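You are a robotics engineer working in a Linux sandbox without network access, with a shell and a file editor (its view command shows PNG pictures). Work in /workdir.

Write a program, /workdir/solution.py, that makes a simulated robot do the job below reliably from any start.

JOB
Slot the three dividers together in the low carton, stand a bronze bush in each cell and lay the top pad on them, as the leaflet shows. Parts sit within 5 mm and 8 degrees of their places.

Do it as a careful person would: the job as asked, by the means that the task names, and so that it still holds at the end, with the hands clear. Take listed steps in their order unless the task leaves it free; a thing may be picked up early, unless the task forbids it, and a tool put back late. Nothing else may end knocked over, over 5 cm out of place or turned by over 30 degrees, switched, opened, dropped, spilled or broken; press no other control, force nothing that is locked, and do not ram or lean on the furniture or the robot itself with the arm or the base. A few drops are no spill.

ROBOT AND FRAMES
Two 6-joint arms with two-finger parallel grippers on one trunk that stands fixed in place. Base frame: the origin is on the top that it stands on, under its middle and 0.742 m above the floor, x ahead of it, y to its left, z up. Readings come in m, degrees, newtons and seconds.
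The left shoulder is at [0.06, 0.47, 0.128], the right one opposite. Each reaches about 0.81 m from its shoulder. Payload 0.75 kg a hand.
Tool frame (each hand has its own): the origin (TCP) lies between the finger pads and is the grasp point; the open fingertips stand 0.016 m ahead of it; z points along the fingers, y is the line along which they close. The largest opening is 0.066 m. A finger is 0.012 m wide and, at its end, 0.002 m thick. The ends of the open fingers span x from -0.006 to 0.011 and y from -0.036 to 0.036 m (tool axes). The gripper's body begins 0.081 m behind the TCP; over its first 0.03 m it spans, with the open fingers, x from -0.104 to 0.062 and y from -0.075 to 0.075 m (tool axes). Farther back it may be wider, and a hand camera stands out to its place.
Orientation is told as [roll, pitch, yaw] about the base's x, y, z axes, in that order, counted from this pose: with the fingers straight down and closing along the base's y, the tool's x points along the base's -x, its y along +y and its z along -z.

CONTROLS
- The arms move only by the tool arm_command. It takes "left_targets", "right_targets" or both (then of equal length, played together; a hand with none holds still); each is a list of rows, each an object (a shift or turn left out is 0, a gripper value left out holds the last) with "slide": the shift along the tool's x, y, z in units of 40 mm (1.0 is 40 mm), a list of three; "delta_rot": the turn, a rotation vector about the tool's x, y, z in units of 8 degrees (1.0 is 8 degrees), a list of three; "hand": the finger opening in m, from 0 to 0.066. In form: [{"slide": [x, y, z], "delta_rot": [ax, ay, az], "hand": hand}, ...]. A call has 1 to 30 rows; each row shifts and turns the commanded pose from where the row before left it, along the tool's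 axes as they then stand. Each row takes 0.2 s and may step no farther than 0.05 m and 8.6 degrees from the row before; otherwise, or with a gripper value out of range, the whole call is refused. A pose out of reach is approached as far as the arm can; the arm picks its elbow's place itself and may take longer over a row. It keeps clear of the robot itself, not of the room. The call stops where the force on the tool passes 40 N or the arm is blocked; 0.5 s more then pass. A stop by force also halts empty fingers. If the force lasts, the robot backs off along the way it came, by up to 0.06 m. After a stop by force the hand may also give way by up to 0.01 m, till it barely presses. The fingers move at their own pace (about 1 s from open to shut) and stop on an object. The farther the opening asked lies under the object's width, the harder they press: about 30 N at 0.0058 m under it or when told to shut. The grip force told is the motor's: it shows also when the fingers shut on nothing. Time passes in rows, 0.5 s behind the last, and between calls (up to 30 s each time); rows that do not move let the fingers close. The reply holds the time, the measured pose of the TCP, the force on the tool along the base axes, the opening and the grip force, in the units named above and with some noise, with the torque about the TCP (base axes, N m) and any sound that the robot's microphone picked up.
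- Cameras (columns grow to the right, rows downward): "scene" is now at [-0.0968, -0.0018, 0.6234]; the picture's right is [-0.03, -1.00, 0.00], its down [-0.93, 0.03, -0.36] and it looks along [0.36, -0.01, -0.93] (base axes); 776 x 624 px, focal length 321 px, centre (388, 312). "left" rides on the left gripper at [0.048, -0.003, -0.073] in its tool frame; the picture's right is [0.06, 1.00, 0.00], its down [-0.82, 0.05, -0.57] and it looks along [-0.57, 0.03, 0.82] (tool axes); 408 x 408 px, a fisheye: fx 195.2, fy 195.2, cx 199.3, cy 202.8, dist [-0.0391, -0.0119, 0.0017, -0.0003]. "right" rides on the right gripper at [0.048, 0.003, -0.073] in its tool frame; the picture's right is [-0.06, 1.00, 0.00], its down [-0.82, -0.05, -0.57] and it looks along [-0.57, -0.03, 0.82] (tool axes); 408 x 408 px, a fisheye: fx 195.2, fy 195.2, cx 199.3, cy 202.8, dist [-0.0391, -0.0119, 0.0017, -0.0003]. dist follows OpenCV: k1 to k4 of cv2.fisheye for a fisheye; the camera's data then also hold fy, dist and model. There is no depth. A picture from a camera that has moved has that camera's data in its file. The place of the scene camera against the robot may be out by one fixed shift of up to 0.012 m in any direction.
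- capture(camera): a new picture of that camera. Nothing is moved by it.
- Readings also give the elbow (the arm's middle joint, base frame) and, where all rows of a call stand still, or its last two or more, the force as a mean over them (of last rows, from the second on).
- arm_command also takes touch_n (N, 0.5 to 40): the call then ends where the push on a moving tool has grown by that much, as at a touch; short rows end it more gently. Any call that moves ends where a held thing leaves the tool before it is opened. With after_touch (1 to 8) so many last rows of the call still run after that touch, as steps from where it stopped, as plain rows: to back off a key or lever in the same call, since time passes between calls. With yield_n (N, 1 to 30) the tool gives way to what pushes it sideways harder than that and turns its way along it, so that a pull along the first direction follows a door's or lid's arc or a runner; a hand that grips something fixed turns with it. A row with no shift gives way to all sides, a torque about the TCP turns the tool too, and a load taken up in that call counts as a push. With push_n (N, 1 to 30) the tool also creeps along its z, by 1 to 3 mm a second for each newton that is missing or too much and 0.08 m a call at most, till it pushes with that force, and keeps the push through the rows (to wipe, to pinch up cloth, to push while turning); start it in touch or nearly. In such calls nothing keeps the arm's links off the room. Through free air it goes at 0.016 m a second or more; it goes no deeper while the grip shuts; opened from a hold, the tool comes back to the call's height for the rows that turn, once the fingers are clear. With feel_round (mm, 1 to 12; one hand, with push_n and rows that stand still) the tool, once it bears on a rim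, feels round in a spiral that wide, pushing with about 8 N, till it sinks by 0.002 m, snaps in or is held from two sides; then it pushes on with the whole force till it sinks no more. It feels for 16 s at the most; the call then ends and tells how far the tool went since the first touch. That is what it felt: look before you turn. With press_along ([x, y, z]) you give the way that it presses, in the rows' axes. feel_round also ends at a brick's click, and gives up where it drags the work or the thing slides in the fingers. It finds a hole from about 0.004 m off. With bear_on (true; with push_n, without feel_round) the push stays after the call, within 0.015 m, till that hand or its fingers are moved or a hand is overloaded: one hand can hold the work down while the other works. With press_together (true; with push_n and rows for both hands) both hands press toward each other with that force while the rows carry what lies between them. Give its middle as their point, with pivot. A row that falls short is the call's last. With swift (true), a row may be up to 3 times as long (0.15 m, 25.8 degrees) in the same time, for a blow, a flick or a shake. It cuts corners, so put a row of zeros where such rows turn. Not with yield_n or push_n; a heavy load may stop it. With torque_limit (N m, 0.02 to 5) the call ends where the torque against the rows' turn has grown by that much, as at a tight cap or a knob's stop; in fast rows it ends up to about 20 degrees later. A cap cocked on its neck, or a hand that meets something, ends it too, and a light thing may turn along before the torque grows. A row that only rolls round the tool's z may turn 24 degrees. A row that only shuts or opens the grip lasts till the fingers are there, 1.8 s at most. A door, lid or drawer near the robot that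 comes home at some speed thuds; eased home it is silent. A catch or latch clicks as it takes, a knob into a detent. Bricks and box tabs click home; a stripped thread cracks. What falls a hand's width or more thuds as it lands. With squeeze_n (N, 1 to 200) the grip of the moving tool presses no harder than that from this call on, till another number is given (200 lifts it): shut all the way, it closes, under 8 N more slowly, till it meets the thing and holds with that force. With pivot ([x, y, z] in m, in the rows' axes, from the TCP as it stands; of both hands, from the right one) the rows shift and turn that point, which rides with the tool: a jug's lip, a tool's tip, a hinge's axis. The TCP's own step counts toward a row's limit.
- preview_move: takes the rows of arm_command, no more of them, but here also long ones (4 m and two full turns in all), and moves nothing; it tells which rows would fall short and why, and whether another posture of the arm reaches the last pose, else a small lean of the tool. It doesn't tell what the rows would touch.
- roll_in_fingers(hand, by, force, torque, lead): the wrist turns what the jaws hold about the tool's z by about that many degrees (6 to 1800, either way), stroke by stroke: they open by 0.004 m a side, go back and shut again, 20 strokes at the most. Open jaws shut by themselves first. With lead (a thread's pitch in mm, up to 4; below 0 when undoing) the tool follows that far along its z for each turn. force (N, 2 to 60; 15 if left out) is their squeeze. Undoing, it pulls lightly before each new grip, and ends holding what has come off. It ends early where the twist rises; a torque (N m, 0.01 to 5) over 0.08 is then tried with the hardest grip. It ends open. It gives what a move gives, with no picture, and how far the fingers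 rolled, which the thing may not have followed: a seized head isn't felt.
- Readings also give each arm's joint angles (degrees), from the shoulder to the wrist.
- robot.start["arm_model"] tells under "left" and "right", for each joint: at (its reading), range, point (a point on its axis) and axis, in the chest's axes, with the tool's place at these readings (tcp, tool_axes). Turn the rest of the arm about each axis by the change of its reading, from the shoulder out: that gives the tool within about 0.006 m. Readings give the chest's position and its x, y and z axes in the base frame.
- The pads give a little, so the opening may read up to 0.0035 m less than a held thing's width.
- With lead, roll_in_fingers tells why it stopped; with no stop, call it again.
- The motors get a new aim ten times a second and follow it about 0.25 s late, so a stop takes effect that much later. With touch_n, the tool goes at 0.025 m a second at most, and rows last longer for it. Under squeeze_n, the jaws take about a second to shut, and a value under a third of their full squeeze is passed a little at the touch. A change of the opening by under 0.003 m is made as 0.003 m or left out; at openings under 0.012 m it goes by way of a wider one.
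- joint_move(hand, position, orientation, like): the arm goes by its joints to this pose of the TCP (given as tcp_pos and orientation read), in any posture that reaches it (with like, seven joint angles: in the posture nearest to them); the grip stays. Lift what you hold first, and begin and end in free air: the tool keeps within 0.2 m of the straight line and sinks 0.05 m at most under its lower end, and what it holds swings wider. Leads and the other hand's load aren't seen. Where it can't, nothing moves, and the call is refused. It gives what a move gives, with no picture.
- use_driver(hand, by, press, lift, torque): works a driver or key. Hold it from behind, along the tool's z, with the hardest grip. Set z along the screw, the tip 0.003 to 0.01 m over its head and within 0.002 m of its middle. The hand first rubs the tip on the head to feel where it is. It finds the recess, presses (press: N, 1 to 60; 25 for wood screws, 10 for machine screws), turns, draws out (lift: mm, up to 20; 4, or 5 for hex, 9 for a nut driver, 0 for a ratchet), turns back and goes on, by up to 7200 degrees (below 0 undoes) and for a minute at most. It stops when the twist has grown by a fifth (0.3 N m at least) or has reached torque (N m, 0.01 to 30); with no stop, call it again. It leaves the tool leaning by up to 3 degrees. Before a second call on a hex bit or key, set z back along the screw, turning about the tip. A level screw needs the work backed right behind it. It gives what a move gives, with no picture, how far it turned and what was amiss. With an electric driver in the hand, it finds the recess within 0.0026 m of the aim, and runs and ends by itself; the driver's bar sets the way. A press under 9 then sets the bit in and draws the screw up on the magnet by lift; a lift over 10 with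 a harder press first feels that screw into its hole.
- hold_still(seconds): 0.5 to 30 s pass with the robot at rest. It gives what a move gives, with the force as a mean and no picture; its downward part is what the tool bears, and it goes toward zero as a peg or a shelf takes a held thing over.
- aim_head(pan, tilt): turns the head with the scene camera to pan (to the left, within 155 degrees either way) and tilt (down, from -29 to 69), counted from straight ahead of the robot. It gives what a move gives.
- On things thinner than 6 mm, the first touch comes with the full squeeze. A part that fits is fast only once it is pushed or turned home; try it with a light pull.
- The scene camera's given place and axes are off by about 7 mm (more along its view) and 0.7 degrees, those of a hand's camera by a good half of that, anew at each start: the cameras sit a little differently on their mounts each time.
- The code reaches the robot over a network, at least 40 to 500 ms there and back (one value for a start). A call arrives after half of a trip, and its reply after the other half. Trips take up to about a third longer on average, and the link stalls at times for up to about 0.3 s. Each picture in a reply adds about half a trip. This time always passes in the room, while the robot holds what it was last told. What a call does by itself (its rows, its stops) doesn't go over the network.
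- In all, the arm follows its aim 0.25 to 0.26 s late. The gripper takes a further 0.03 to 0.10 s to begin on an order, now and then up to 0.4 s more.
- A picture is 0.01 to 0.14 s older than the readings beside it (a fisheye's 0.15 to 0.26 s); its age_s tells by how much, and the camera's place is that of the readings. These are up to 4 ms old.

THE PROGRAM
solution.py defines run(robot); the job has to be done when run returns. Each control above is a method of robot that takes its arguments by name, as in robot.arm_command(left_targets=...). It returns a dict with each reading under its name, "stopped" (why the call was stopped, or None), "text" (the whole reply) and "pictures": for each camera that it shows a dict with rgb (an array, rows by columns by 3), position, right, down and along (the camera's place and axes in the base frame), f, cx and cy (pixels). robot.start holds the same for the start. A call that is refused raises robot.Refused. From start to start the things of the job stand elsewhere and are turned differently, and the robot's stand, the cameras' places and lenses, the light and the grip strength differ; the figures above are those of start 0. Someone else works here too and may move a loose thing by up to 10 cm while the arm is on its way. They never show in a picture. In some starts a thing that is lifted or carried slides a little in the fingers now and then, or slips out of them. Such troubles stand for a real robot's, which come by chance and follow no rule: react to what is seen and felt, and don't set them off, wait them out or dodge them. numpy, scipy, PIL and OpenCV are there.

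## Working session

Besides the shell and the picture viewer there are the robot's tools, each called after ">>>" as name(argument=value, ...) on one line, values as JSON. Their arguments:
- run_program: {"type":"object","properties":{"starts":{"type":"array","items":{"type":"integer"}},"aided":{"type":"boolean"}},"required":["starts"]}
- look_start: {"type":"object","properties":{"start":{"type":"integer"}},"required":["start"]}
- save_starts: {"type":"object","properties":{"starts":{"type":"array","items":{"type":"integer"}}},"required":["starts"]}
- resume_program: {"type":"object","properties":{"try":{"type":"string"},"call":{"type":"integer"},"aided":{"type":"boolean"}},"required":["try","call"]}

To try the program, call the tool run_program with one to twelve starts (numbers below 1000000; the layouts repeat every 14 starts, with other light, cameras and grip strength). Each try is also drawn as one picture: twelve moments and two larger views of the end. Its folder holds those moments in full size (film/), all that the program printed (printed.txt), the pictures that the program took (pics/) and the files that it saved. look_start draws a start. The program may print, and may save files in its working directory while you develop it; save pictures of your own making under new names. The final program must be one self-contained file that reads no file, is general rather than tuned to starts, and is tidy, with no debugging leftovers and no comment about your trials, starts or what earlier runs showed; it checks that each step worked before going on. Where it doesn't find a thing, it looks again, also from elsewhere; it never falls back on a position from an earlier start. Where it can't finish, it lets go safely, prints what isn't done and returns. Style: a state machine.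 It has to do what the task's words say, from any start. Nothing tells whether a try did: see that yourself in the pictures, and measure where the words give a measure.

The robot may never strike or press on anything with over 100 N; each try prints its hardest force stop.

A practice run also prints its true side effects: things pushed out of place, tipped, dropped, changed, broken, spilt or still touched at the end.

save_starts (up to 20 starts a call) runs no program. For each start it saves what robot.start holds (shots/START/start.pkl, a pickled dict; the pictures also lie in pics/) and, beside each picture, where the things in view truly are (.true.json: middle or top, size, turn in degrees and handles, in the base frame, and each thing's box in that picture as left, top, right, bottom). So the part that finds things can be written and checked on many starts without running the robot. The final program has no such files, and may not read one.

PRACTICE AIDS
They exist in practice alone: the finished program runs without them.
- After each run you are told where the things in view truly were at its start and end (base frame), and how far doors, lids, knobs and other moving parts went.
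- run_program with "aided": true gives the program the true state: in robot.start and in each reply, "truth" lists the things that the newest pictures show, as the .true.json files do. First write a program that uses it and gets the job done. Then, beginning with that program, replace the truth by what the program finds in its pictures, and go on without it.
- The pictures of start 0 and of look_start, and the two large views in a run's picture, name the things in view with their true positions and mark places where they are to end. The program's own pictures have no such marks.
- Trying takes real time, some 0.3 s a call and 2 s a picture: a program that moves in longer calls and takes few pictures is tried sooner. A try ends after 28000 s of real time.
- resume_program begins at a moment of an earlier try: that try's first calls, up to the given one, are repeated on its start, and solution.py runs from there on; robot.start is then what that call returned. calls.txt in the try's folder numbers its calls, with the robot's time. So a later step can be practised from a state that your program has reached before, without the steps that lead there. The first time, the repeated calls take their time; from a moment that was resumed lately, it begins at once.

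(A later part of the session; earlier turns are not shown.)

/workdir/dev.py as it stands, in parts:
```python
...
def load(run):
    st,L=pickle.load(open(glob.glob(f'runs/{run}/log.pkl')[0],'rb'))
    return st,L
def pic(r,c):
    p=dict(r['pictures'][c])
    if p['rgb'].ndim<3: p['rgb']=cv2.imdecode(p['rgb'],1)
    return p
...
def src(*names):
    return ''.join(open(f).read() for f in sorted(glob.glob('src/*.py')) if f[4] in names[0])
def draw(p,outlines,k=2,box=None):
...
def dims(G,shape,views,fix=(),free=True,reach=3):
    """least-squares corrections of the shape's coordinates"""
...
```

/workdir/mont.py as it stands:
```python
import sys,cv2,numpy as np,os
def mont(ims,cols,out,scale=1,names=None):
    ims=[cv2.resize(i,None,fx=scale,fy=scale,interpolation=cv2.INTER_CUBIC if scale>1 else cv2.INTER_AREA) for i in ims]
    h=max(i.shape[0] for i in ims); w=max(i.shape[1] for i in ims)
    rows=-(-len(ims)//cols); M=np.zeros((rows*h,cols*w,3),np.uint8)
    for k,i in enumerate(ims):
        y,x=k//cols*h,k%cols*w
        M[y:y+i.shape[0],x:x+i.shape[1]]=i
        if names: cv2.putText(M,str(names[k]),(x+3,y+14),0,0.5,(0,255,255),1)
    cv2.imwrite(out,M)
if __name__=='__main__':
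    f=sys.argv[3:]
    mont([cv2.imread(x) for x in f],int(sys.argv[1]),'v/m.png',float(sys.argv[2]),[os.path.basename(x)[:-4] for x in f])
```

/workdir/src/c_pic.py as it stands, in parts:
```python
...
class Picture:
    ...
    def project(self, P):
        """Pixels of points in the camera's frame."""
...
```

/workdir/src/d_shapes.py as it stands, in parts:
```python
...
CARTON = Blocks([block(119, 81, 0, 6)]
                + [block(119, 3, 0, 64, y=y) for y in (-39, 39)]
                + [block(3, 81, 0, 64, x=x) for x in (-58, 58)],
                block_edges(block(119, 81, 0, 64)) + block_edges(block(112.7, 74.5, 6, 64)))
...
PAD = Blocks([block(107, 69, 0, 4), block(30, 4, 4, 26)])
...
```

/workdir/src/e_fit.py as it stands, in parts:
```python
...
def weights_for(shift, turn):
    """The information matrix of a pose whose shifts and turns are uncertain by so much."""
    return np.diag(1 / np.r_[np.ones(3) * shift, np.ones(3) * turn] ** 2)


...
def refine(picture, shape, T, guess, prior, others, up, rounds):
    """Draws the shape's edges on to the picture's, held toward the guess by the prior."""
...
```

View /workdir/runs/006_start4/film.png

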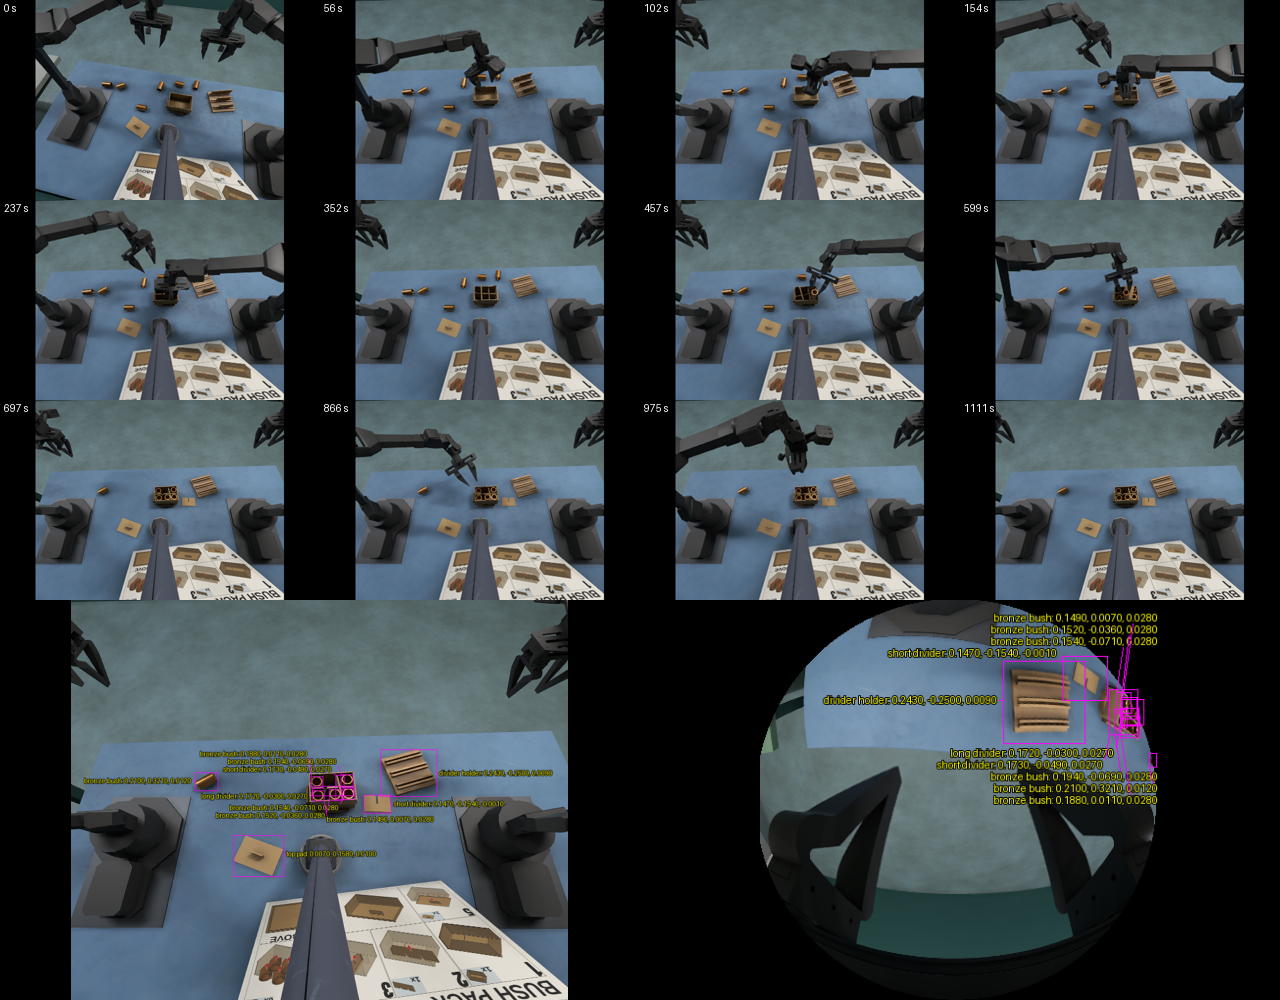

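```bash
cd /workdir && sed -n 150,310p runs/006_start4/printed.txt | cut -c1-170 | grep -v "carton@table ok"; cat >> dev.py <<'E'
class Run:
    def __init__(s,run,G):
        s.dir=glob.glob(f'runs/{run}')[0]; s.G=G; s.F=pickle.load(open(s.dir+'/fits.pkl','rb')); s.start,s.L=load(run)
    def picture(s,call):
        n,kw,r=s.L[call-1]; c=kw['camera']; d=dict(r['pictures'][c]); fs=sorted(glob.glob(f'{s.dir}/pics/*.png'),key=lambda f:int(f.split('/')[-1].split('_')[0]))
        fs=fs[-sum(l[0]=='capture' for l in s.L):]
        d['rgb']=cv2.imread(fs[sum(l[0]=='capture' for l in s.L[:call])-1])[...,::-1]; return s.G['Picture'](d)
    def get(s,i):
        f=s.F[i]; G=s.G; p=s.picture(f['call']); p.usable=cv2.imdecode(f['usable'],0)
        return p,G['Group']([(G[n],T) for n,T in f['shape']]),[(G[n],T) for n,T in f['others']],f
    def show(s,i,size=480,zoom=None,guess=False):
        p,sh,oth,f=s.get(i); G=s.G; o=[G['Outline'](p,sh,f[k],oth,f['up']) for k in ('pose','guess')[:1+guess]]
        uv=p.project(G['apply'](f['pose'],np.vstack(sh.hulls))).clip(0,p.usable.shape[::-1]); c=(uv.min(0)+uv.max(0))/2; h=int(min(204,zoom or max(np.ptp(uv,axis=0))/2+25)); c=np.clip(c,h,np.array(p.usable.shape[::-1])-h).astype(int)
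        im=draw(p,o,size/2/h,(*(c-h),*(c+h))); cv2.putText(im,f"f{i} {f['cam']} {f['name']} {f['support']:.2f}",(3,14),0,.5,(0,255,255),1); return im
E
cat > sf.py <<'E'
from dev import *
import sys
exec(src('abcdefg'))
a=sys.argv[1:]; full='full' in a; g='g' in a; ims=[]
for x in a:
    if '_' in x: R=Run(x,globals())
    elif x.isdigit(): ims.append(R.show(int(x),zoom=204 if full else None,guess=g))
    elif x[0]=='c': ims.append(draw(R.picture(int(x[1:])),[],1.17))
mont(ims,min(4,len(ims)) if len(ims) not in(5,6,9) else 3,'v/m.png')
E
python3 sf.py 006_start4 30 74 76 78 80 83 86 87 88 90 94 157; python3 -c "
from dev import *
st,L=load('006_start4'); print([ (list(r.keys()),len(r.get('truth',[]))) for n,k,r in L if n=='capture'][:3], 'truth' in st)"
```

```text
   f85 left bush@table ok s0.85 n98 chi4 0.9 0.4 0.1 -0.0 0.1 0.0
   settle 1 True [-0.2  0.2 -1.7] 0.4
   f86 left bush@table ok s0.76 n112 chi5 0.8 0.2 0.9 -0.2 -0.1 0.1
   settle 1 True [ 0.2 -0.1  0.1] 0.3
   grip 0.0293 26.1
   f87 left bush@left ok s0.79 n83 chi0 0.4 -0.0 -0.2 0.0 -0.3 0.0
[379s c194] carry left bush [262.  98.  83.] [ -82.   11.  115.   53.   55. -106.] 0.0293
[386s c195] insert left bush [197. -65. 102.] [-61.  31.  80. -51.  64. -86.] 0.0293
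   f88 left bush@left ok s0.65 n83 chi1 0.0 -0.1 -0.0 0.8 -0.8 0.4
   settle 1 True [ 1.  -0.9 -0.9] 0.3
   f90 left bush@left ok s0.75 n81 chi3 0.4 0.1 0.7 -0.4 0.5 -0.2
   settle 3 True [ 0.2  0.1 -1.2] 0.3
   lower 55 [ 1.5 -1.   1.9]
   lower 49 [ 1.6 -0.7  1.2]
   lower 43 [ 1.5 -1.1  1.1]
   lower 37 [ 1.7 -1.2  2. ]
   lower 31 [ 1.7 -1.8  3.5]
   f92 left bush@left ok s0.68 n78 chi1 0.1 0.1 0.4 -0.1 0.0 -0.1
   f95 left bush@carton ok s0.86 n41 chi4 -0.3 -2.6 -1.0 0.9 -0.4 -0.0
[405s c212] survey
[411s c214] choose
[411s c214] pick right bush [ 320. -107.   13.] [ 12. -21. 107.   0.  94.  -0.] 0.0659
   f96 right bush@table ok s0.80 n79 chi8 -1.8 -0.9 -6.6 0.5 0.1 -0.0
   f97 right bush@table ok s0.85 n99 chi0 -0.0 0.0 -0.3 -0.0 0.0 0.0
   settle 1 True [-0.7  0.3  1.1] 0.4
   f98 right bush@table ok s0.79 n112 chi6 0.8 -0.1 0.2 -0.2 -0.2 -0.0
   settle 1 True [ 0.1 -0.2  1. ] 0.2
   grip 0.0293 26.1
   f99 right bush@right ok s0.68 n81 chi0 0.5 0.0 0.4 0.2 -0.4 0.1
[441s c229] carry right bush [ 315. -104.   79.] [  42.   43.   63.   28.  105. -130.] 0.0293
[451s c231] insert right bush [159. -69. 104.] [ 56.  17. 102.  46.  77.  66.] 0.0293
   f100 right bush@right ok s0.77 n83 chi0 0.5 -0.0 0.9 -0.0 0.2 0.0
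   settle 1 True [ 0.3 -0.9  1.1] 0.3
   f102 right bush@right ok s0.76 n82 chi0 0.1 0.0 0.1 -0.1 -0.1 -0.0
   settle 2 True [ 0.1 -0.2 -0. ] 0.2
   lower 55 [0.4 0.3 0.6]
   lower 49 [0.4 0.1 0.2]
   lower 43 [0.7 0.6 0.3]
   lower 37 [0.6 0.1 0.1]
   lower 31 [ 0.5 -0.2  0. ]
   f104 right bush@right ok s0.72 n82 chi0 0.0 -0.0 0.0 -0.0 -0.1 0.0
   f107 right bush@carton ok s0.85 n43 chi2 0.5 0.5 -1.3 -0.2 -0.6 0.0
[470s c247] survey
[475s c249] choose
[475s c249] pick left bush [205. 407.  14.] [-12. -21. 107.   0.  94.  -0.] 0.0661
   f108 left bush@table ok s0.80 n80 chi2 -0.6 5.1 -0.1 -0.8 0.3 0.0
   f109 left bush@table ok s0.83 n97 chi2 0.7 0.2 -0.2 0.2 -0.0 -0.0
   settle 1 True [-0.3 -0.7 -0.6] 0.3
   f110 left bush@table ok s0.78 n111 chi7 1.0 0.1 -0.3 -0.1 -0.1 -0.0
   settle 1 True [-0.8  0.   0.1] 0.3
   grip 0.0293 26.5
   f111 left bush@left ok s0.78 n85 chi0 0.2 0.1 0.5 -0.2 -0.2 -0.1
[504s c264] carry left bush [200. 405.  87.] [ -51.  -11.  137.   18.   84. -155.] 0.0293
[510s c265] insert left bush [193. -26. 105.] [-57.  25.  93. -62.  64. -72.] 0.0293
   f112 left bush@left ok s0.67 n83 chi0 0.2 0.2 0.1 0.6 -0.3 -0.1
   settle 2 True [-0.5 -0.8 -1. ] 0.2
   f114 left bush@left ok s0.75 n84 chi0 0.2 -0.0 0.1 0.0 -0.3 0.0
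   settle 3 True [ 0.9 -0.2 -0.1] 0.2
   lower 55 [ 1.  -1.8  5.2]
   lower 48 [-0.9 -5.  10.6]
   lower 42 [-1.3 -6.2 16.1]
   lower 35 [-1.4 -8.  18.4]
   lower 29 [-1.3 -9.6 19.6]
   f116 left bush@left NO s0.27 n80 chi7 0.2 -0.6 0.1 -0.7 -1.1 0.3
   NOTE 279 arm_command left hand out of reach, approached as far as the arm can: row 1 (row 1: the arm can't take that pose from this posture; short by 0.0 m and 3.0 deg
   f119 left bush@carton NO s0.37 n41 chi14 -2.9 -4.4 0.3 1.5 -1.2 -0.0
[534s c283] survey
[539s c285] choose
[539s c285] pick left bush [305.  -9.  14.] [ -7. -22. 113.  -3.  88.   5.] 0.0657
   f120 left bush@table ok s0.79 n84 chi2 -0.5 3.3 2.9 -1.8 -0.2 -0.0
   f121 left bush@table ok s0.86 n101 chi3 0.7 0.2 -0.7 0.1 -0.2 0.0
   settle 9 False [-0.9 -7.   5.2] 4.1
   f122 left bush@table ok s0.76 n115 chi5 0.7 0.0 -1.2 -0.0 0.2 0.0
   settle 9 False [ 0.6 -9.6  6.7] 4.6
   grip 0.0286 25.8
   f123 left bush@left ok s0.77 n97 chi1 0.3 0.3 0.2 0.9 -0.6 -0.3
[585s c315] carry left bush [304. -16.  89.] [-52.  20. 105. -75.  34. 104.] 0.0286
[594s c317] insert left bush [156. -28. 104.] [-62.  34.  74. -44.  82. -66.] 0.0286
   f124 left bush@left ok s0.86 n93 chi0 -0.2 -0.1 -0.1 -0.6 0.8 0.0
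   settle 9 False [-1.1  0.5 -5.9] 2.4
   f126 left bush@left ok s0.80 n94 chi0 -0.0 -0.0 -0.1 -0.1 -0.2 -0.0
   settle 9 False [-1.6  1.  -7.1] 2.0
   lower 55 [-1.4  0.5 -2. ]
   lower 49 [-1.7 -2.   3.6]
   lower 43 [-2.2 -4.1  9.2]
   lower 37 [-2.5 -5.5 14.6]
   lower 31 [-2.7 -7.2 20.4]
   f128 left bush@left ok s0.80 n94 chi10 0.0 0.1 0.1 -0.4 -2.7 -0.1
   NOTE 344 arm_command left hand out of reach, approached as far as the arm can: row 1 (row 1: the arm can't take that pose from this posture; short by 0.0 m and 3.0 deg
   f131 left bush@carton ok s0.85 n41 chi16 -0.4 -5.5 -0.6 1.9 -1.5 0.0
[632s c348] survey
[637s c350] choose
[637s c350] pick right bush [112. 165.  14.] [ 12. -21. 107.  -0.  94.   0.] 0.0661
   f132 right bush@table ok s0.79 n75 chi2 -0.8 -1.0 -0.7 -2.4 0.1 0.0
   f133 right bush@table ok s0.73 n93 chi1 0.3 0.1 -0.3 -0.1 0.1 0.0
   settle 1 True [-0.4  0.7  1.8] 0.3
   f134 right bush@table ok s0.73 n113 chi8 1.2 0.0 0.5 -0.2 0.1 -0.0
   settle 2 True [0.7 0.9 0.7] 0.3
   grip 0.0293 25.8
   f135 right bush@right ok s0.81 n77 chi1 0.9 -0.0 1.1 0.3 -0.1 0.1
[665s c365] carry right bush [113. 162.  70.] [86. 43. 58. -1. 56. -4.] 0.0293
[672s c366] insert right bush [192.   9. 105.] [54. 28. 94. 65. 72. 66.] 0.0293
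   f136 right bush@right ok s0.80 n76 chi0 0.1 0.1 -0.0 0.3 -0.4 -0.1
   settle 1 True [-0.6  0.2  0.1] 0.5
   f138 right bush@right ok s0.80 n76 chi0 0.0 -0.0 -0.0 -0.0 -0.1 -0.0
   settle 1 True [-0.7 -0.1  0.6] 0.3
   lower 55 [-0.4  0.2  0.7]
   lower 49 [-0.2  0.1 -0. ]
   lower 43 [-0.5 -0.1  0.7]
   lower 37 [0.3 0.  0.4]
   lower 31 [-0.   0.2  0.3]
   f140 right bush@right ok s0.78 n63 chi0 0.1 -0.1 0.1 -0.3 -0.1 0.1
   f143 right bush@carton ok s0.80 n45 chi4 -0.1 0.5 -1.6 -0.4 -1.7 -0.0
[690s c381] survey
[697s c384] choose
[697s c384] pick left bush [213. 322.  14.] [ -3. -21. 117.  -7.  84.  10.] 0.0655
   f144 left bush@table ok s0.85 n99 chi1 0.1 3.3 1.8 -1.2 -0.2 -0.0
   NOTE 388 arm_command left hand out of reach, approached as far as the arm can: row 1 (row 1: the arm would meet the robot's body; short by 0.034 m and 4.0 degrees)
   f145 left bush@table ok s0.84 n100 chi0 -0.0 -0.1 -0.0 -0.1 -0.1 -0.0
   NOTE 391 arm_command left hand out of reach, approached as far as the arm can: row 1 (row 1: the arm would meet the robot's body; short by 0.007 m and 3.0 degrees)
   settle 6 True [ 0.8  1.6 -2.3] 5.2
   NOTE 397 arm_command left hand out of reach, approached as far as the arm can: row 1 (row 1: the arm would meet the robot's body; short by 0.008 m and 3.0 degrees)
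   f146 left bush@table ok s0.86 n99 chi0 0.1 -0.1 0.3 0.0 -0.1 0.0
   NOTE 399 arm_command left hand out of reach, approached as far as the arm can: row 5 (row 5: the arm would meet the robot's body; short by 0.005 m and 1.0 degrees)
   settle 9 False [ 2.8  2.7 32.3] 7.8
   grip 0.0 18.3
   f147 left bush@left NO s0.00 n83 chi0 -0.0 0.0 0.0 0.0 0.0 -0.0
[744s c411] carry left bush [222. 341. 155.] [ 18. -48. 148. -47.  82.  76.] 0.0
[752s c412] insert left bush [164.  25. 183.] [-49.  16.  96. -62.  82. -62.] 0.0
   f148 left bush@left NO s0.03 n88 chi1 -1.4 -0.0 2.5 0.0 2.4 0.0
   settle 9 False [ 8.6  9.3 73.1] 7.3
   f150 left bush@left NO s0.00 n83 chi0 0.1 0.1 -0.1 -0.0 -0.0 -0.1
   settle 9 False [ 9.8  7.6 75.3] 7.5
   lower 55 [ 9.3  7.8 74.2]
   lower 49 [ 8.5  8.1 74.5]
   lower 43 [ 9.1  7.7 75.1]
   lower 37 [ 9.   7.7 76.2]
   lower 31 [ 9.3  7.5 76.7]
   lower 25 [ 9.   6.5 77.6]
[(['stopped', 'text', 'taken', 'truth', 'pictures'], 12), (['stopped', 'text', 'taken', 'truth', 'pictures'], 12), (['stopped', 'text', 'taken', 'truth', 'pictures'], 12)] True
```

View /workdir/v/m.png

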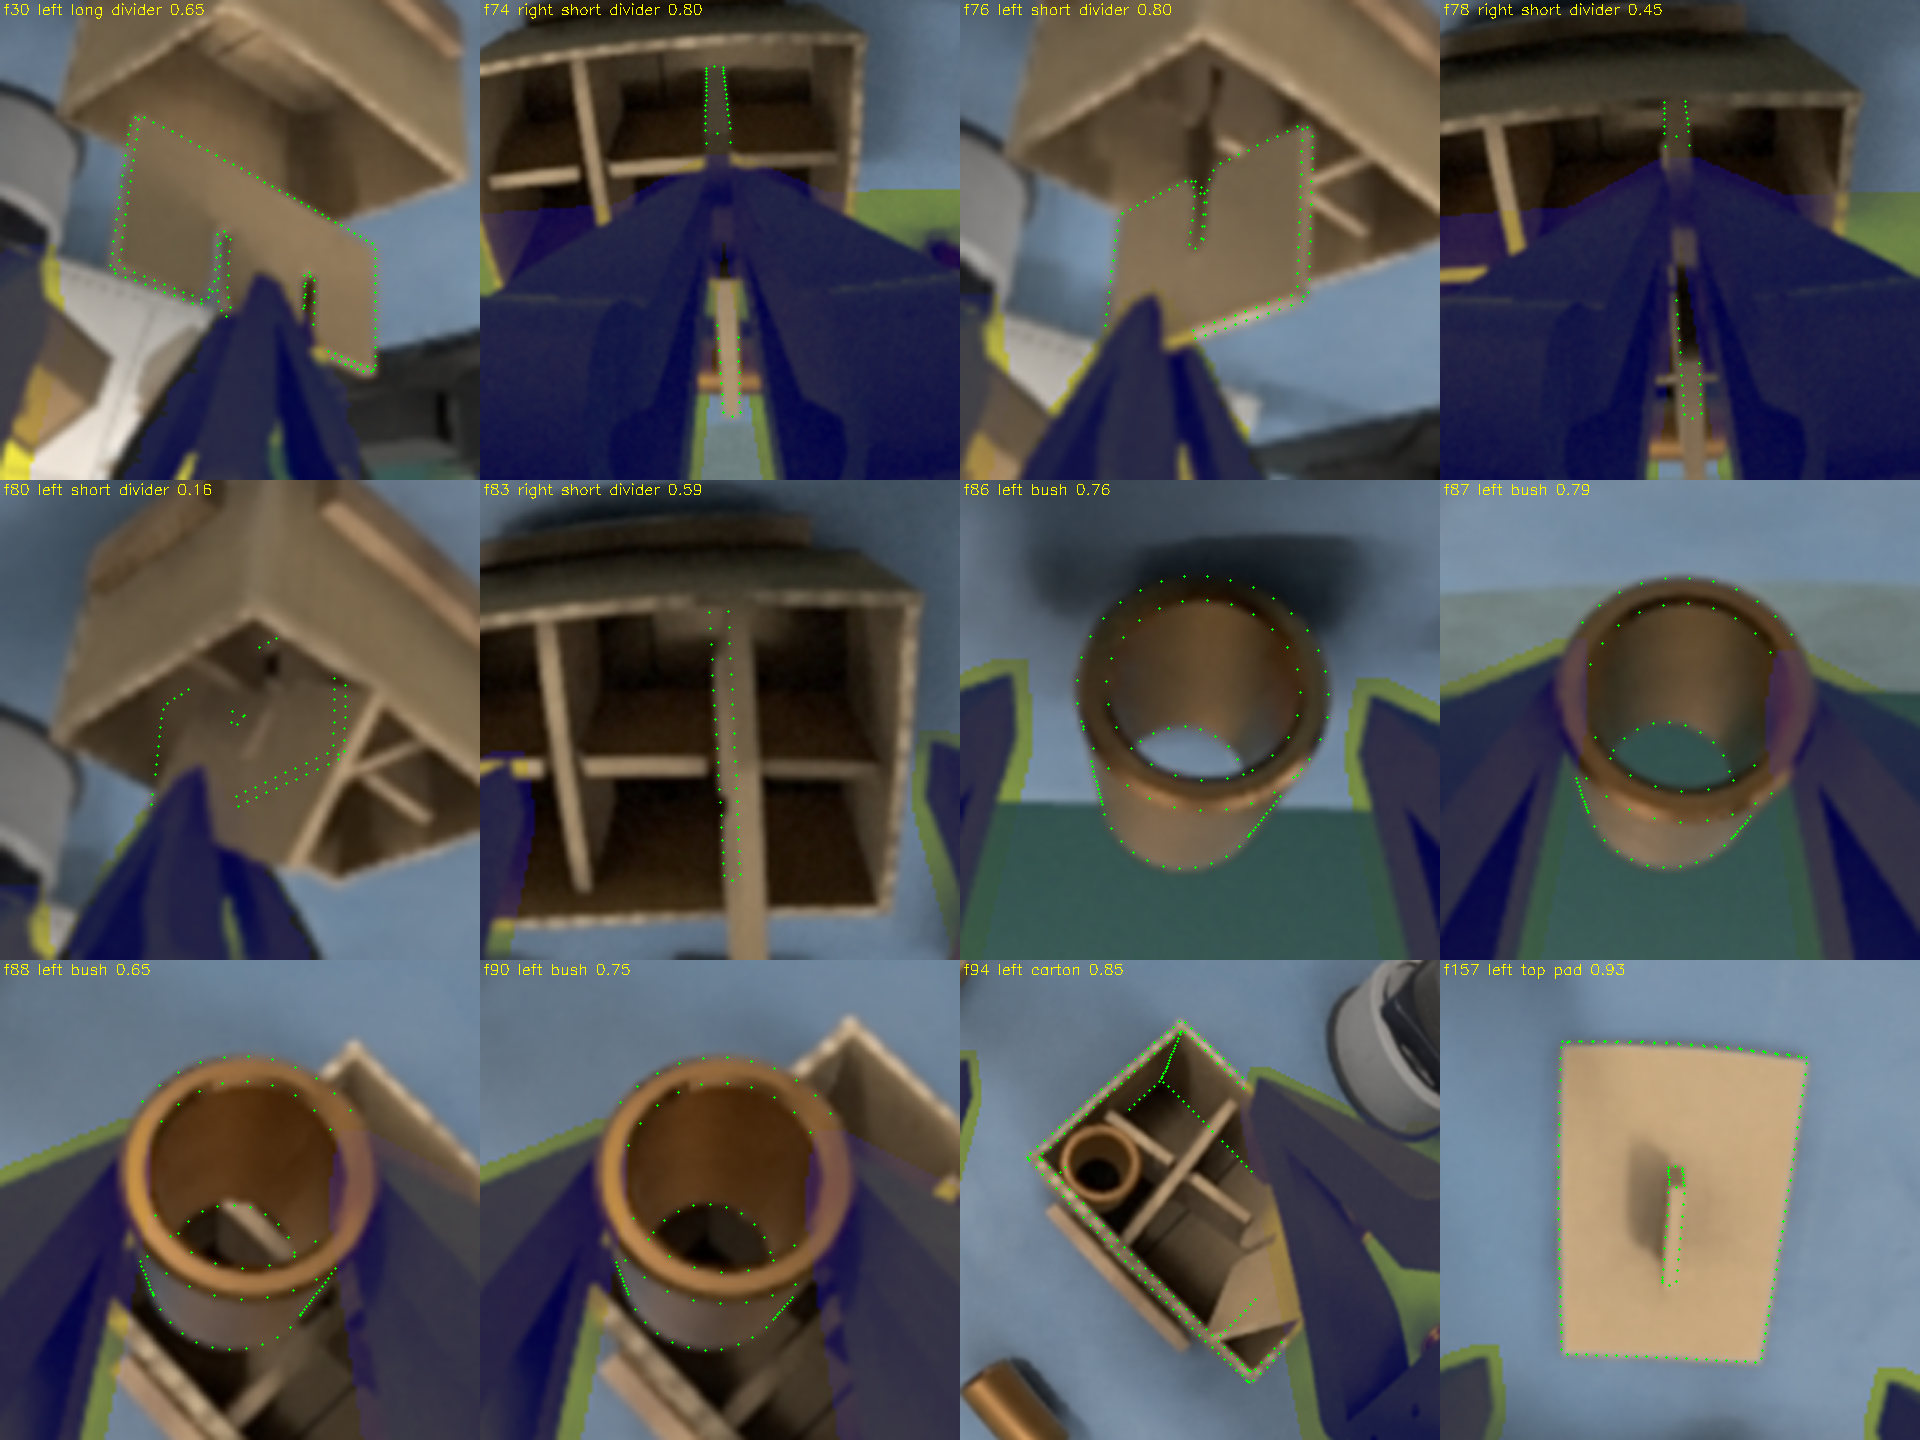

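```bash
cd /workdir && cat > t17.py <<'E'
from dev import *
exec(src('abcdefg')); R=Run('006_start4',globals())
V=[(R.get(i)[0],R.F[i]['pose'],R.get(i)[2]) for i in (156,157,158)]; dims(globals(),PAD,V,fix=[(0,53.5),(2,4)])
V=[(R.get(i)[0],f['pose'],R.get(i)[2]) for i,f in enumerate(R.F[:80]) if f['name']=='carton' and f['cam']!='scene']; dims(globals(),CARTON,V,fix=[(0,59.5),(2,64)])
ids=[i for i,f in enumerate(R.F[:145]) if f['name']=='bush' and f['cam']!='scene' and f['ok']]; D=[R.get(i) for i in ids]
for BORE_RADIUS,BUSH_LENGTH in ((.011,.05),(.0113,.05),(.0115,.05),(.0117,.05),(.012,.05),(.0117,.048),(.0117,.052)):
    print(BORE_RADIUS,BUSH_LENGTH,np.mean([refine(p,sh,f['pose'],f['pose'],weights_for(.003,.05),o,f['up'],((3,.8),(3,.4))).support for p,sh,o,f in D]))
print([r['truth'] for n,k,r in R.L if n=='capture'][0][:2])
st2,L2=pickle.load(open('runs/003_start2/log.pkl','rb'))
E
python3 t17.py; grep -i -h -A3 "prev" runs/003_start2/printed.txt runs/002_start1/printed.txt | head -20; grep -c TRUE runs/006_start4/printed.txt
```

```text
rms 0.12977556115389838 x15.0->15.21(0.64); x53.5->53.50(0.00); y2.0->1.88(0.16); y34.5->34.48(0.23); z0.0->0.34(1.35); z4.0->4.00(0.00); z26.0->26.09(1.27)
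rms 0.26959335061270673 x56.35->56.37(0.05); x59.5->59.50(0.00); y37.25->37.20(0.05); y40.5->40.40(0.05); z0.0->-0.28(0.59); z6.0->6.05(0.32); z64.0->64.00(0.00)
0.011 0.05 0.7464431500229689
0.0113 0.05 0.7443599472825557
0.0115 0.05 0.7113684913770505
0.0117 0.05 0.6664770261154473
0.012 0.05 0.62876537060836
0.0117 0.048 0.6583799033462763
0.0117 0.052 0.6573882501982008
[{'name': 'long divider', 'centre': [0.283, -0.237, 0.033], 'size': [0.109, 0.004, 0.048], 'yaw': 107.0, 'tilt': 0, 'foot_top_z': [0.009, 0.057]}, {'name': 'short divider', 'centre': [0.245, -0.249, 0.033], 'size': [0.071, 0.004, 0.048], 'yaw': 107.0, 'tilt': 0, 'foot_top_z': [0.009, 0.057]}]
0grep: runs/002_start1/printed.txt: No such file or directory
```

```bash
cd /workdir && sed -i 's/^BORE_RADIUS = .*/BORE_RADIUS = 11.15 * MM/' src/d_shapes.py; python3 - <<'E'
from dev import *
st,L=load('006_start4')
print([(k['camera'],len(r['truth']),[t['name'] for t in r['truth']][-1:]) for n,k,r in L if n=='capture'][:8])
for i in (277,278,279,386,387,388): print(L[i][0],str(L[i][1])[:300],L[i][2]['stopped'],[l for l in L[i][2]['text'].split('\n') if not l.startswith(('right','chest','head'))],list(L[i][2].keys())[-6:])
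st2,L2=pickle.load(open('runs/003_start2/log.pkl','rb'))
E
cat runs/003_start2/printed.txt | cut -c1-300| tail -30; grep -n "_tr\b" solution.py
```

```text
[('scene', 12, ['low carton']), ('left', 12, ['low carton']), ('left', 12, ['low carton']), ('right', 11, ['divider holder']), ('right', 11, ['divider holder']), ('scene', 11, ['divider holder']), ('left', 13, ['leaflet']), ('left', 13, ['leaflet'])]
capture {'camera': 'left'} None ['taken'] ['stopped', 'text', 'taken', 'truth', 'pictures']
arm_command {'left_targets': [{'hand': 0.039}, {'slide': [0, 0, 0]}, {'slide': [0, 0, 0]}, {'slide': [0, 0, 0]}]} None ['t: 529.0', 'left_tcp_pos: [0.1926, -0.0337, 0.0907]', 'left_orientation: [-5.8, 57.3, 41.0]', 'left_wrist_force: [-0.7, -1.0, -1.0]', 'left_mean force: [-0.07, 0.05, 0.38]', 'left_moment: [0.07, -0.05, -0.01]', 'left_grip_width: 0.0387', 'left_grip_force: 0.2', 'left_joint angles: [57.0, 29.4, 0.0, 93.4, 67.7, 61.8, 63.5]', 'left_elbow: [0.1679, 0.3031, 0.3601]', "left hand out of reach, approached as far as the arm can: row 1 (row 1: the arm can't take that pose from this posture; short by 0.0 m and 3.0 degrees)", "left joints allow a turn about the tool's z of: [230.0, -110.0]"] ["left joints allow a turn about the tool's z of", 'chest position', 'chest axes', 'head pan, tilt', 'truth', 'pictures']
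arm_command {'left_targets': [{'slide': [0.8678808044352275, -0.17453527839270053, -0.3033797977084494], 'delta_rot': [0.20878686797967705, 0.33154899273259064, 0.3537390577847006]}, {'slide': [0.12606055120635754, -0.02606207242272715, -0.07657867683839373], 'delta_rot': [0.009095966213105412, 0.00498013870263 None ['t: 530.8', 'left_tcp_pos: [0.1928, -0.0334, 0.1122]', 'left_orientation: [-11.7, 59.7, 35.7]', 'left_wrist_force: [2.0, -0.4, -1.0]', 'left_moment: [-0.05, -0.02, 0.04]', 'left_grip_width: 0.0387', 'left_grip_force: 0.1', 'left_joint angles: [56.5, 27.2, 0.0, 94.2, 70.4, 62.7, 60.7]', 'left_elbow: [0.1649, 0.3111, 0.3682]', "left joints allow a turn about the tool's z of: [230.0, -110.0]"] ["left joints allow a turn about the tool's z of", 'chest position', 'chest axes', 'head pan, tilt', 'truth', 'pictures']
capture {'camera': 'left'} None ['taken'] ['stopped', 'text', 'taken', 'truth', 'pictures']
arm_command {'left_targets': [{'slide': [0.23195799287604735, 0.048832349981808854, 0.8012985802370091], 'delta_rot': [0.20401562689223263, -0.4081901326555023, -0.050321163381332974]}, {'slide': [-0.008502426100029381, -0.10166803644519606, -0.06256192492435711], 'delta_rot': [-0.15592107415876172, 0.361862783 None ['t: 708.6', 'left_tcp_pos: [0.2087, 0.3312, 0.0503]', 'left_orientation: [-4.0, -33.5, -54.5]', 'left_wrist_force: [1.0, -0.1, 0.5]', 'left_moment: [0.02, 0.03, -0.03]', 'left_grip_width: 0.0655', 'left_grip_force: 0.1', 'left_joint angles: [23.3, -36.0, 0.0, 165.1, 42.8, 30.5, -66.1]', 'left_elbow: [-0.0581, 0.521, 0.4061]', "left hand out of reach, approached as far as the arm can: row 1 (row 1: the arm would meet the robot's body; short by 0.034 m and 4.0 degrees)", "left joints allow a turn about the tool's z of: [30.0, 0.0]"] ["left joints allow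 a turn about the tool's z of", 'chest position', 'chest axes', 'head pan, tilt', 'truth', 'pictures']
capture {'camera': 'left'} None ['taken'] ['stopped', 'text', 'taken', 'truth', 'pictures']
chest position: [-0.0, 0.0, 0.1281]
chest axes: [[1.0, 0.0, 0.0], [0.0, 1.0, 0.0], [0.0, 0.0, 1.0]]
head pan, tilt: [20.6, 68.0]
taken
dict_keys(['stopped', 'text', 'taken', 'truth', 'pictures'])
right t 2.7 n 1 aim [ 0.25 -0.25  0.2 ] err [-0.2  1.6 -0.3] [ 0.1 -0.   0.2] F [0.9, 2.2, 0.4] [49.4, -12.5, 0.0, 109.0, 0.1, 83.4, 19.2] None []
right t 3.5 n 1 aim [ 0.25 -0.25  0.2 ] err [-0.2  1.6 -0.3] [ 0.1 -0.   0.2] F [1.7, 2.2, 0.7] [49.4, -12.5, 0.0, 109.0, 0.1, 83.4, 19.2] None []
right t 4.3 n 1 aim [ 0.251 -0.25   0.2  ] err [-1.1  1.5 -0.3] [ 0.1 -0.   0.2] F [1.3, 0.8, -0.3] [49.4, -12.5, 0.0, 109.0, 0.1, 83.4, 19.1] None []
right t 5.1 n 1 aim [ 0.252 -0.25   0.2  ] err [-2.   1.4 -0.3] [ 0.1 -0.   0.2] F [-0.1, 1.0, 0.6] [49.3, -12.5, 0.0, 109.0, 0.1, 83.4, 19.1] None []
right t 5.9 n 1 aim [ 0.253 -0.25   0.2  ] err [-2.2  0.7  0. ] [ 0.1 -0.   0.2] F [-0.6, 0.2, 0.4] [49.2, -12.5, 0.0, 109.0, 0.1, 83.4, 18.9] None []
right t 6.7 n 1 aim [ 0.254 -0.25   0.2  ] err [-2.7  0.1 -0.2] [ 0.1 -0.   0.2] F [0.3, 0.4, 0.1] [49.0, -12.5, 0.0, 109.0, 0.1, 83.4, 18.7] None []
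right t 7.5 n 1 aim [ 0.255 -0.25   0.2  ] err [-2.7 -0.6 -0.2] [ 0.1 -0.   0.2] F [0.3, 0.5, 0.2] [48.8, -12.5, 0.0, 109.0, 0.1, 83.4, 18.5] None []
right t 8.2 n 1 aim [ 0.253 -0.25   0.2  ] err [-0.8 -0.6 -0.2] [ 0.1 -0.   0.2] F [-0.3, 0.4, 0.1] [48.8, -12.5, 0.0, 109.0, 0.1, 83.4, 18.5] None []
right t 9.0 n 1 aim [ 0.251 -0.25   0.2  ] err [ 1.2 -0.6 -0.2] [ 0.1 -0.   0.1] F [0.3, 1.0, 0.0] [48.8, -12.5, 0.0, 109.0, 0.1, 83.4, 18.6] None []
right t 9.8 n 1 aim [ 0.249 -0.25   0.2  ] err [ 1.6 -0.2  0.2] [ 0.1 -0.   0. ] F [2.1, 1.4, 1.2] [49.1, -12.6, 0.0, 109.1, 0.0, 83.4, 19.0] None []
right t 10.6 n 1 aim [ 0.247 -0.25   0.2  ] err [ 2.4 -0.6 -0.1] [ 0.1 -0.  -0.1] F [1.3, 1.4, -0.1] [49.2, -12.8, 0.0, 109.4, 0.0, 83.4, 19.2] None []
right t 11.4 n 1 aim [ 0.245 -0.25   0.2  ] err [ 2.6 -0.5 -0.1] [ 0.1 -0.   0. ] F [1.0, 1.1, 0.1] [49.5, -13.0, 0.0, 109.5, 0.0, 83.4, 19.5] None []
right t 13.0 n 5 aim [ 0.19 -0.19  0.12] err [ 1.9 -0.4  5.2] [ 0.6 -0.5  0.1] F [0.2, 0.4, 0.7] [64.9, -6.2, 0.0, 117.3, -0.2, 68.2, 66.8] None []
right t 16.1 n 12 aim [ 0.167 -0.17   0.12 ] err [ 2.4 -3.3  0.5] [ 0.3 -0.6 -1. ] F [-0.2, -1.5, 0.6] [70.1, -4.4, 0.0, 116.2, -0.6, 67.8, -16.7] None []
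right t 17.3 n 2 aim [ 0.207 -0.189  0.09 ] err [0.1 1.5 4. ] [ 0.5 -0.7  0.1] F [-0.5, 0.5, 0.0] [62.8, -2.1, 0.0, 119.1, -0.5, 62.3, -25.2] None []
right t 20.0 n 10 aim [0.115 0.07  0.14 ] err [ 2.8 -3.2 -1. ] [-0.5 -0.9  0.2] F [-0.7, -4.1, -1.2] [84.2, 41.1, 0.0, 44.3, -0.9, 95.0, -0.1] None []
right t 21.1 n 2 aim [0.115 0.07  0.1  ] err [ 2.2 -0.2 -1.5] [-0.2 -0.6  0.3] F [-0.1, 2.6, 0.0] [84.2, 41.5, 0.0, 51.3, -0.6, 87.3, -0.1] None []
right t 25.9 n 12 aim [0.115 0.07  0.1  ] err [ 2.5  0.4 -0.3] [ 0.  -0.8  0.5] F [0.2, 1.4, 1.3] [84.2, 41.5, 0.0, 51.1, -0.7, 87.2, 83.7] None []
right t 29.2 n 13 aim [ 0.25 -0.25  0.2 ] err [0.6 1.9 0.3] [ 0.2 -0.2  0.1] F [1.1, 2.0, 0.8] [49.4, -12.4, 0.0, 108.9, 0.0, 83.3, 19.2] None []
left t 31.6 n 9 aim [0.219 0.093 0.1  ] err [3.1 2.7 1.5] [ 0.5 -0.1  0.6] F [-1.1, 2.9, -0.8] [66.8, 13.6, 0.0, 96.8, -0.4, 70.2, 7.4] None []
left t 33.8 n 7 aim [0.146 0.185 0.06 ] err [ 3.4 -1.4  1. ] [ 0.2 -0.3  0.5] F [0.2, -2.5, -0.5] [90.9, -13.3, 0.0, 153.8, -84.9, 28.2, 115.9] None []
left t 36.0 n 7 aim [0.146 0.185 0.12 ] err [-0.3  3.  -1.6] [ 0.1 -0.6 -0.1] F [-1.3, 2.6, -0.7] [73.5, -7.9, 0.0, 120.5, -0.6, 67.4, 23.6] None []
left t 38.6 n 10 aim [-0.09  0.28  0.12] err [ 6.6  2.  -4.5] [-0.1 -1.3  0.7] F [1.3, 1.3, -1.0] [128.2, -18.2, 0.0, 131.0, -1.1, 68.0, 9.3] None []
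left t 41.3 n 9 aim [-0.102  0.31   0.07 ] err [ 3.1 -2.9 -1.3] [-0.7 -1.   0.2] F [-1.1, -0.7, -0.4] [135.3, -15.4, 0.0, 138.8, -1.3, 56.9, 82.1] None []
left hand would fall short: row 1 (row 1: joint 5 at its end (1 is at the shoulder); short by 0.46 m and 0.0 degrees; no clear posture reaches the last pose from here)
1526:def _tr(self,r,b,view):
1534:_wrap(Bench,'take_stock',_tr)
```

```bash
cd /workdir && ls && wc -l src/*.py && cat mk.sh
```

```text
cal.pkl
cal2.pkl
dev.py
ex1.py
hv2.pkl
mk.sh
mont.py
mounts.pkl
old_b_kin.py
pics
runs
sf.py
shots
solution.py
src
start0
survey.py
t1.py
t10.py
t11.py
t12.py
t13.py
t14.py
t15.py
t16.py
t17.py
t2.py
t3.py
t4.py
t5.py
t6.py
t7.py
t8.py
t9.py
v
   84 src/a_geom.py
   75 src/b_kin.py
  116 src/c_pic.py
  159 src/d_shapes.py
  208 src/e_fit.py
   86 src/f_clear.py
   94 src/g_find.py
   77 src/h_frames.py
  144 src/i_arm.py
  167 src/j_bench.py
   69 src/k_plan.py
  202 src/l_job.py
   31 src/x_cal.py
   29 src/x_pos.py
   20 src/x_simple.py
   66 src/z_dev.py
 1627 total
#!/bin/sh
cd /workdir; cat src/[a-w]_*.py $2 > solution.py; [ "$1" = final ] || cat src/z_dev.py >> solution.py; python3 -c "import solution"; wc -l solution.py
```

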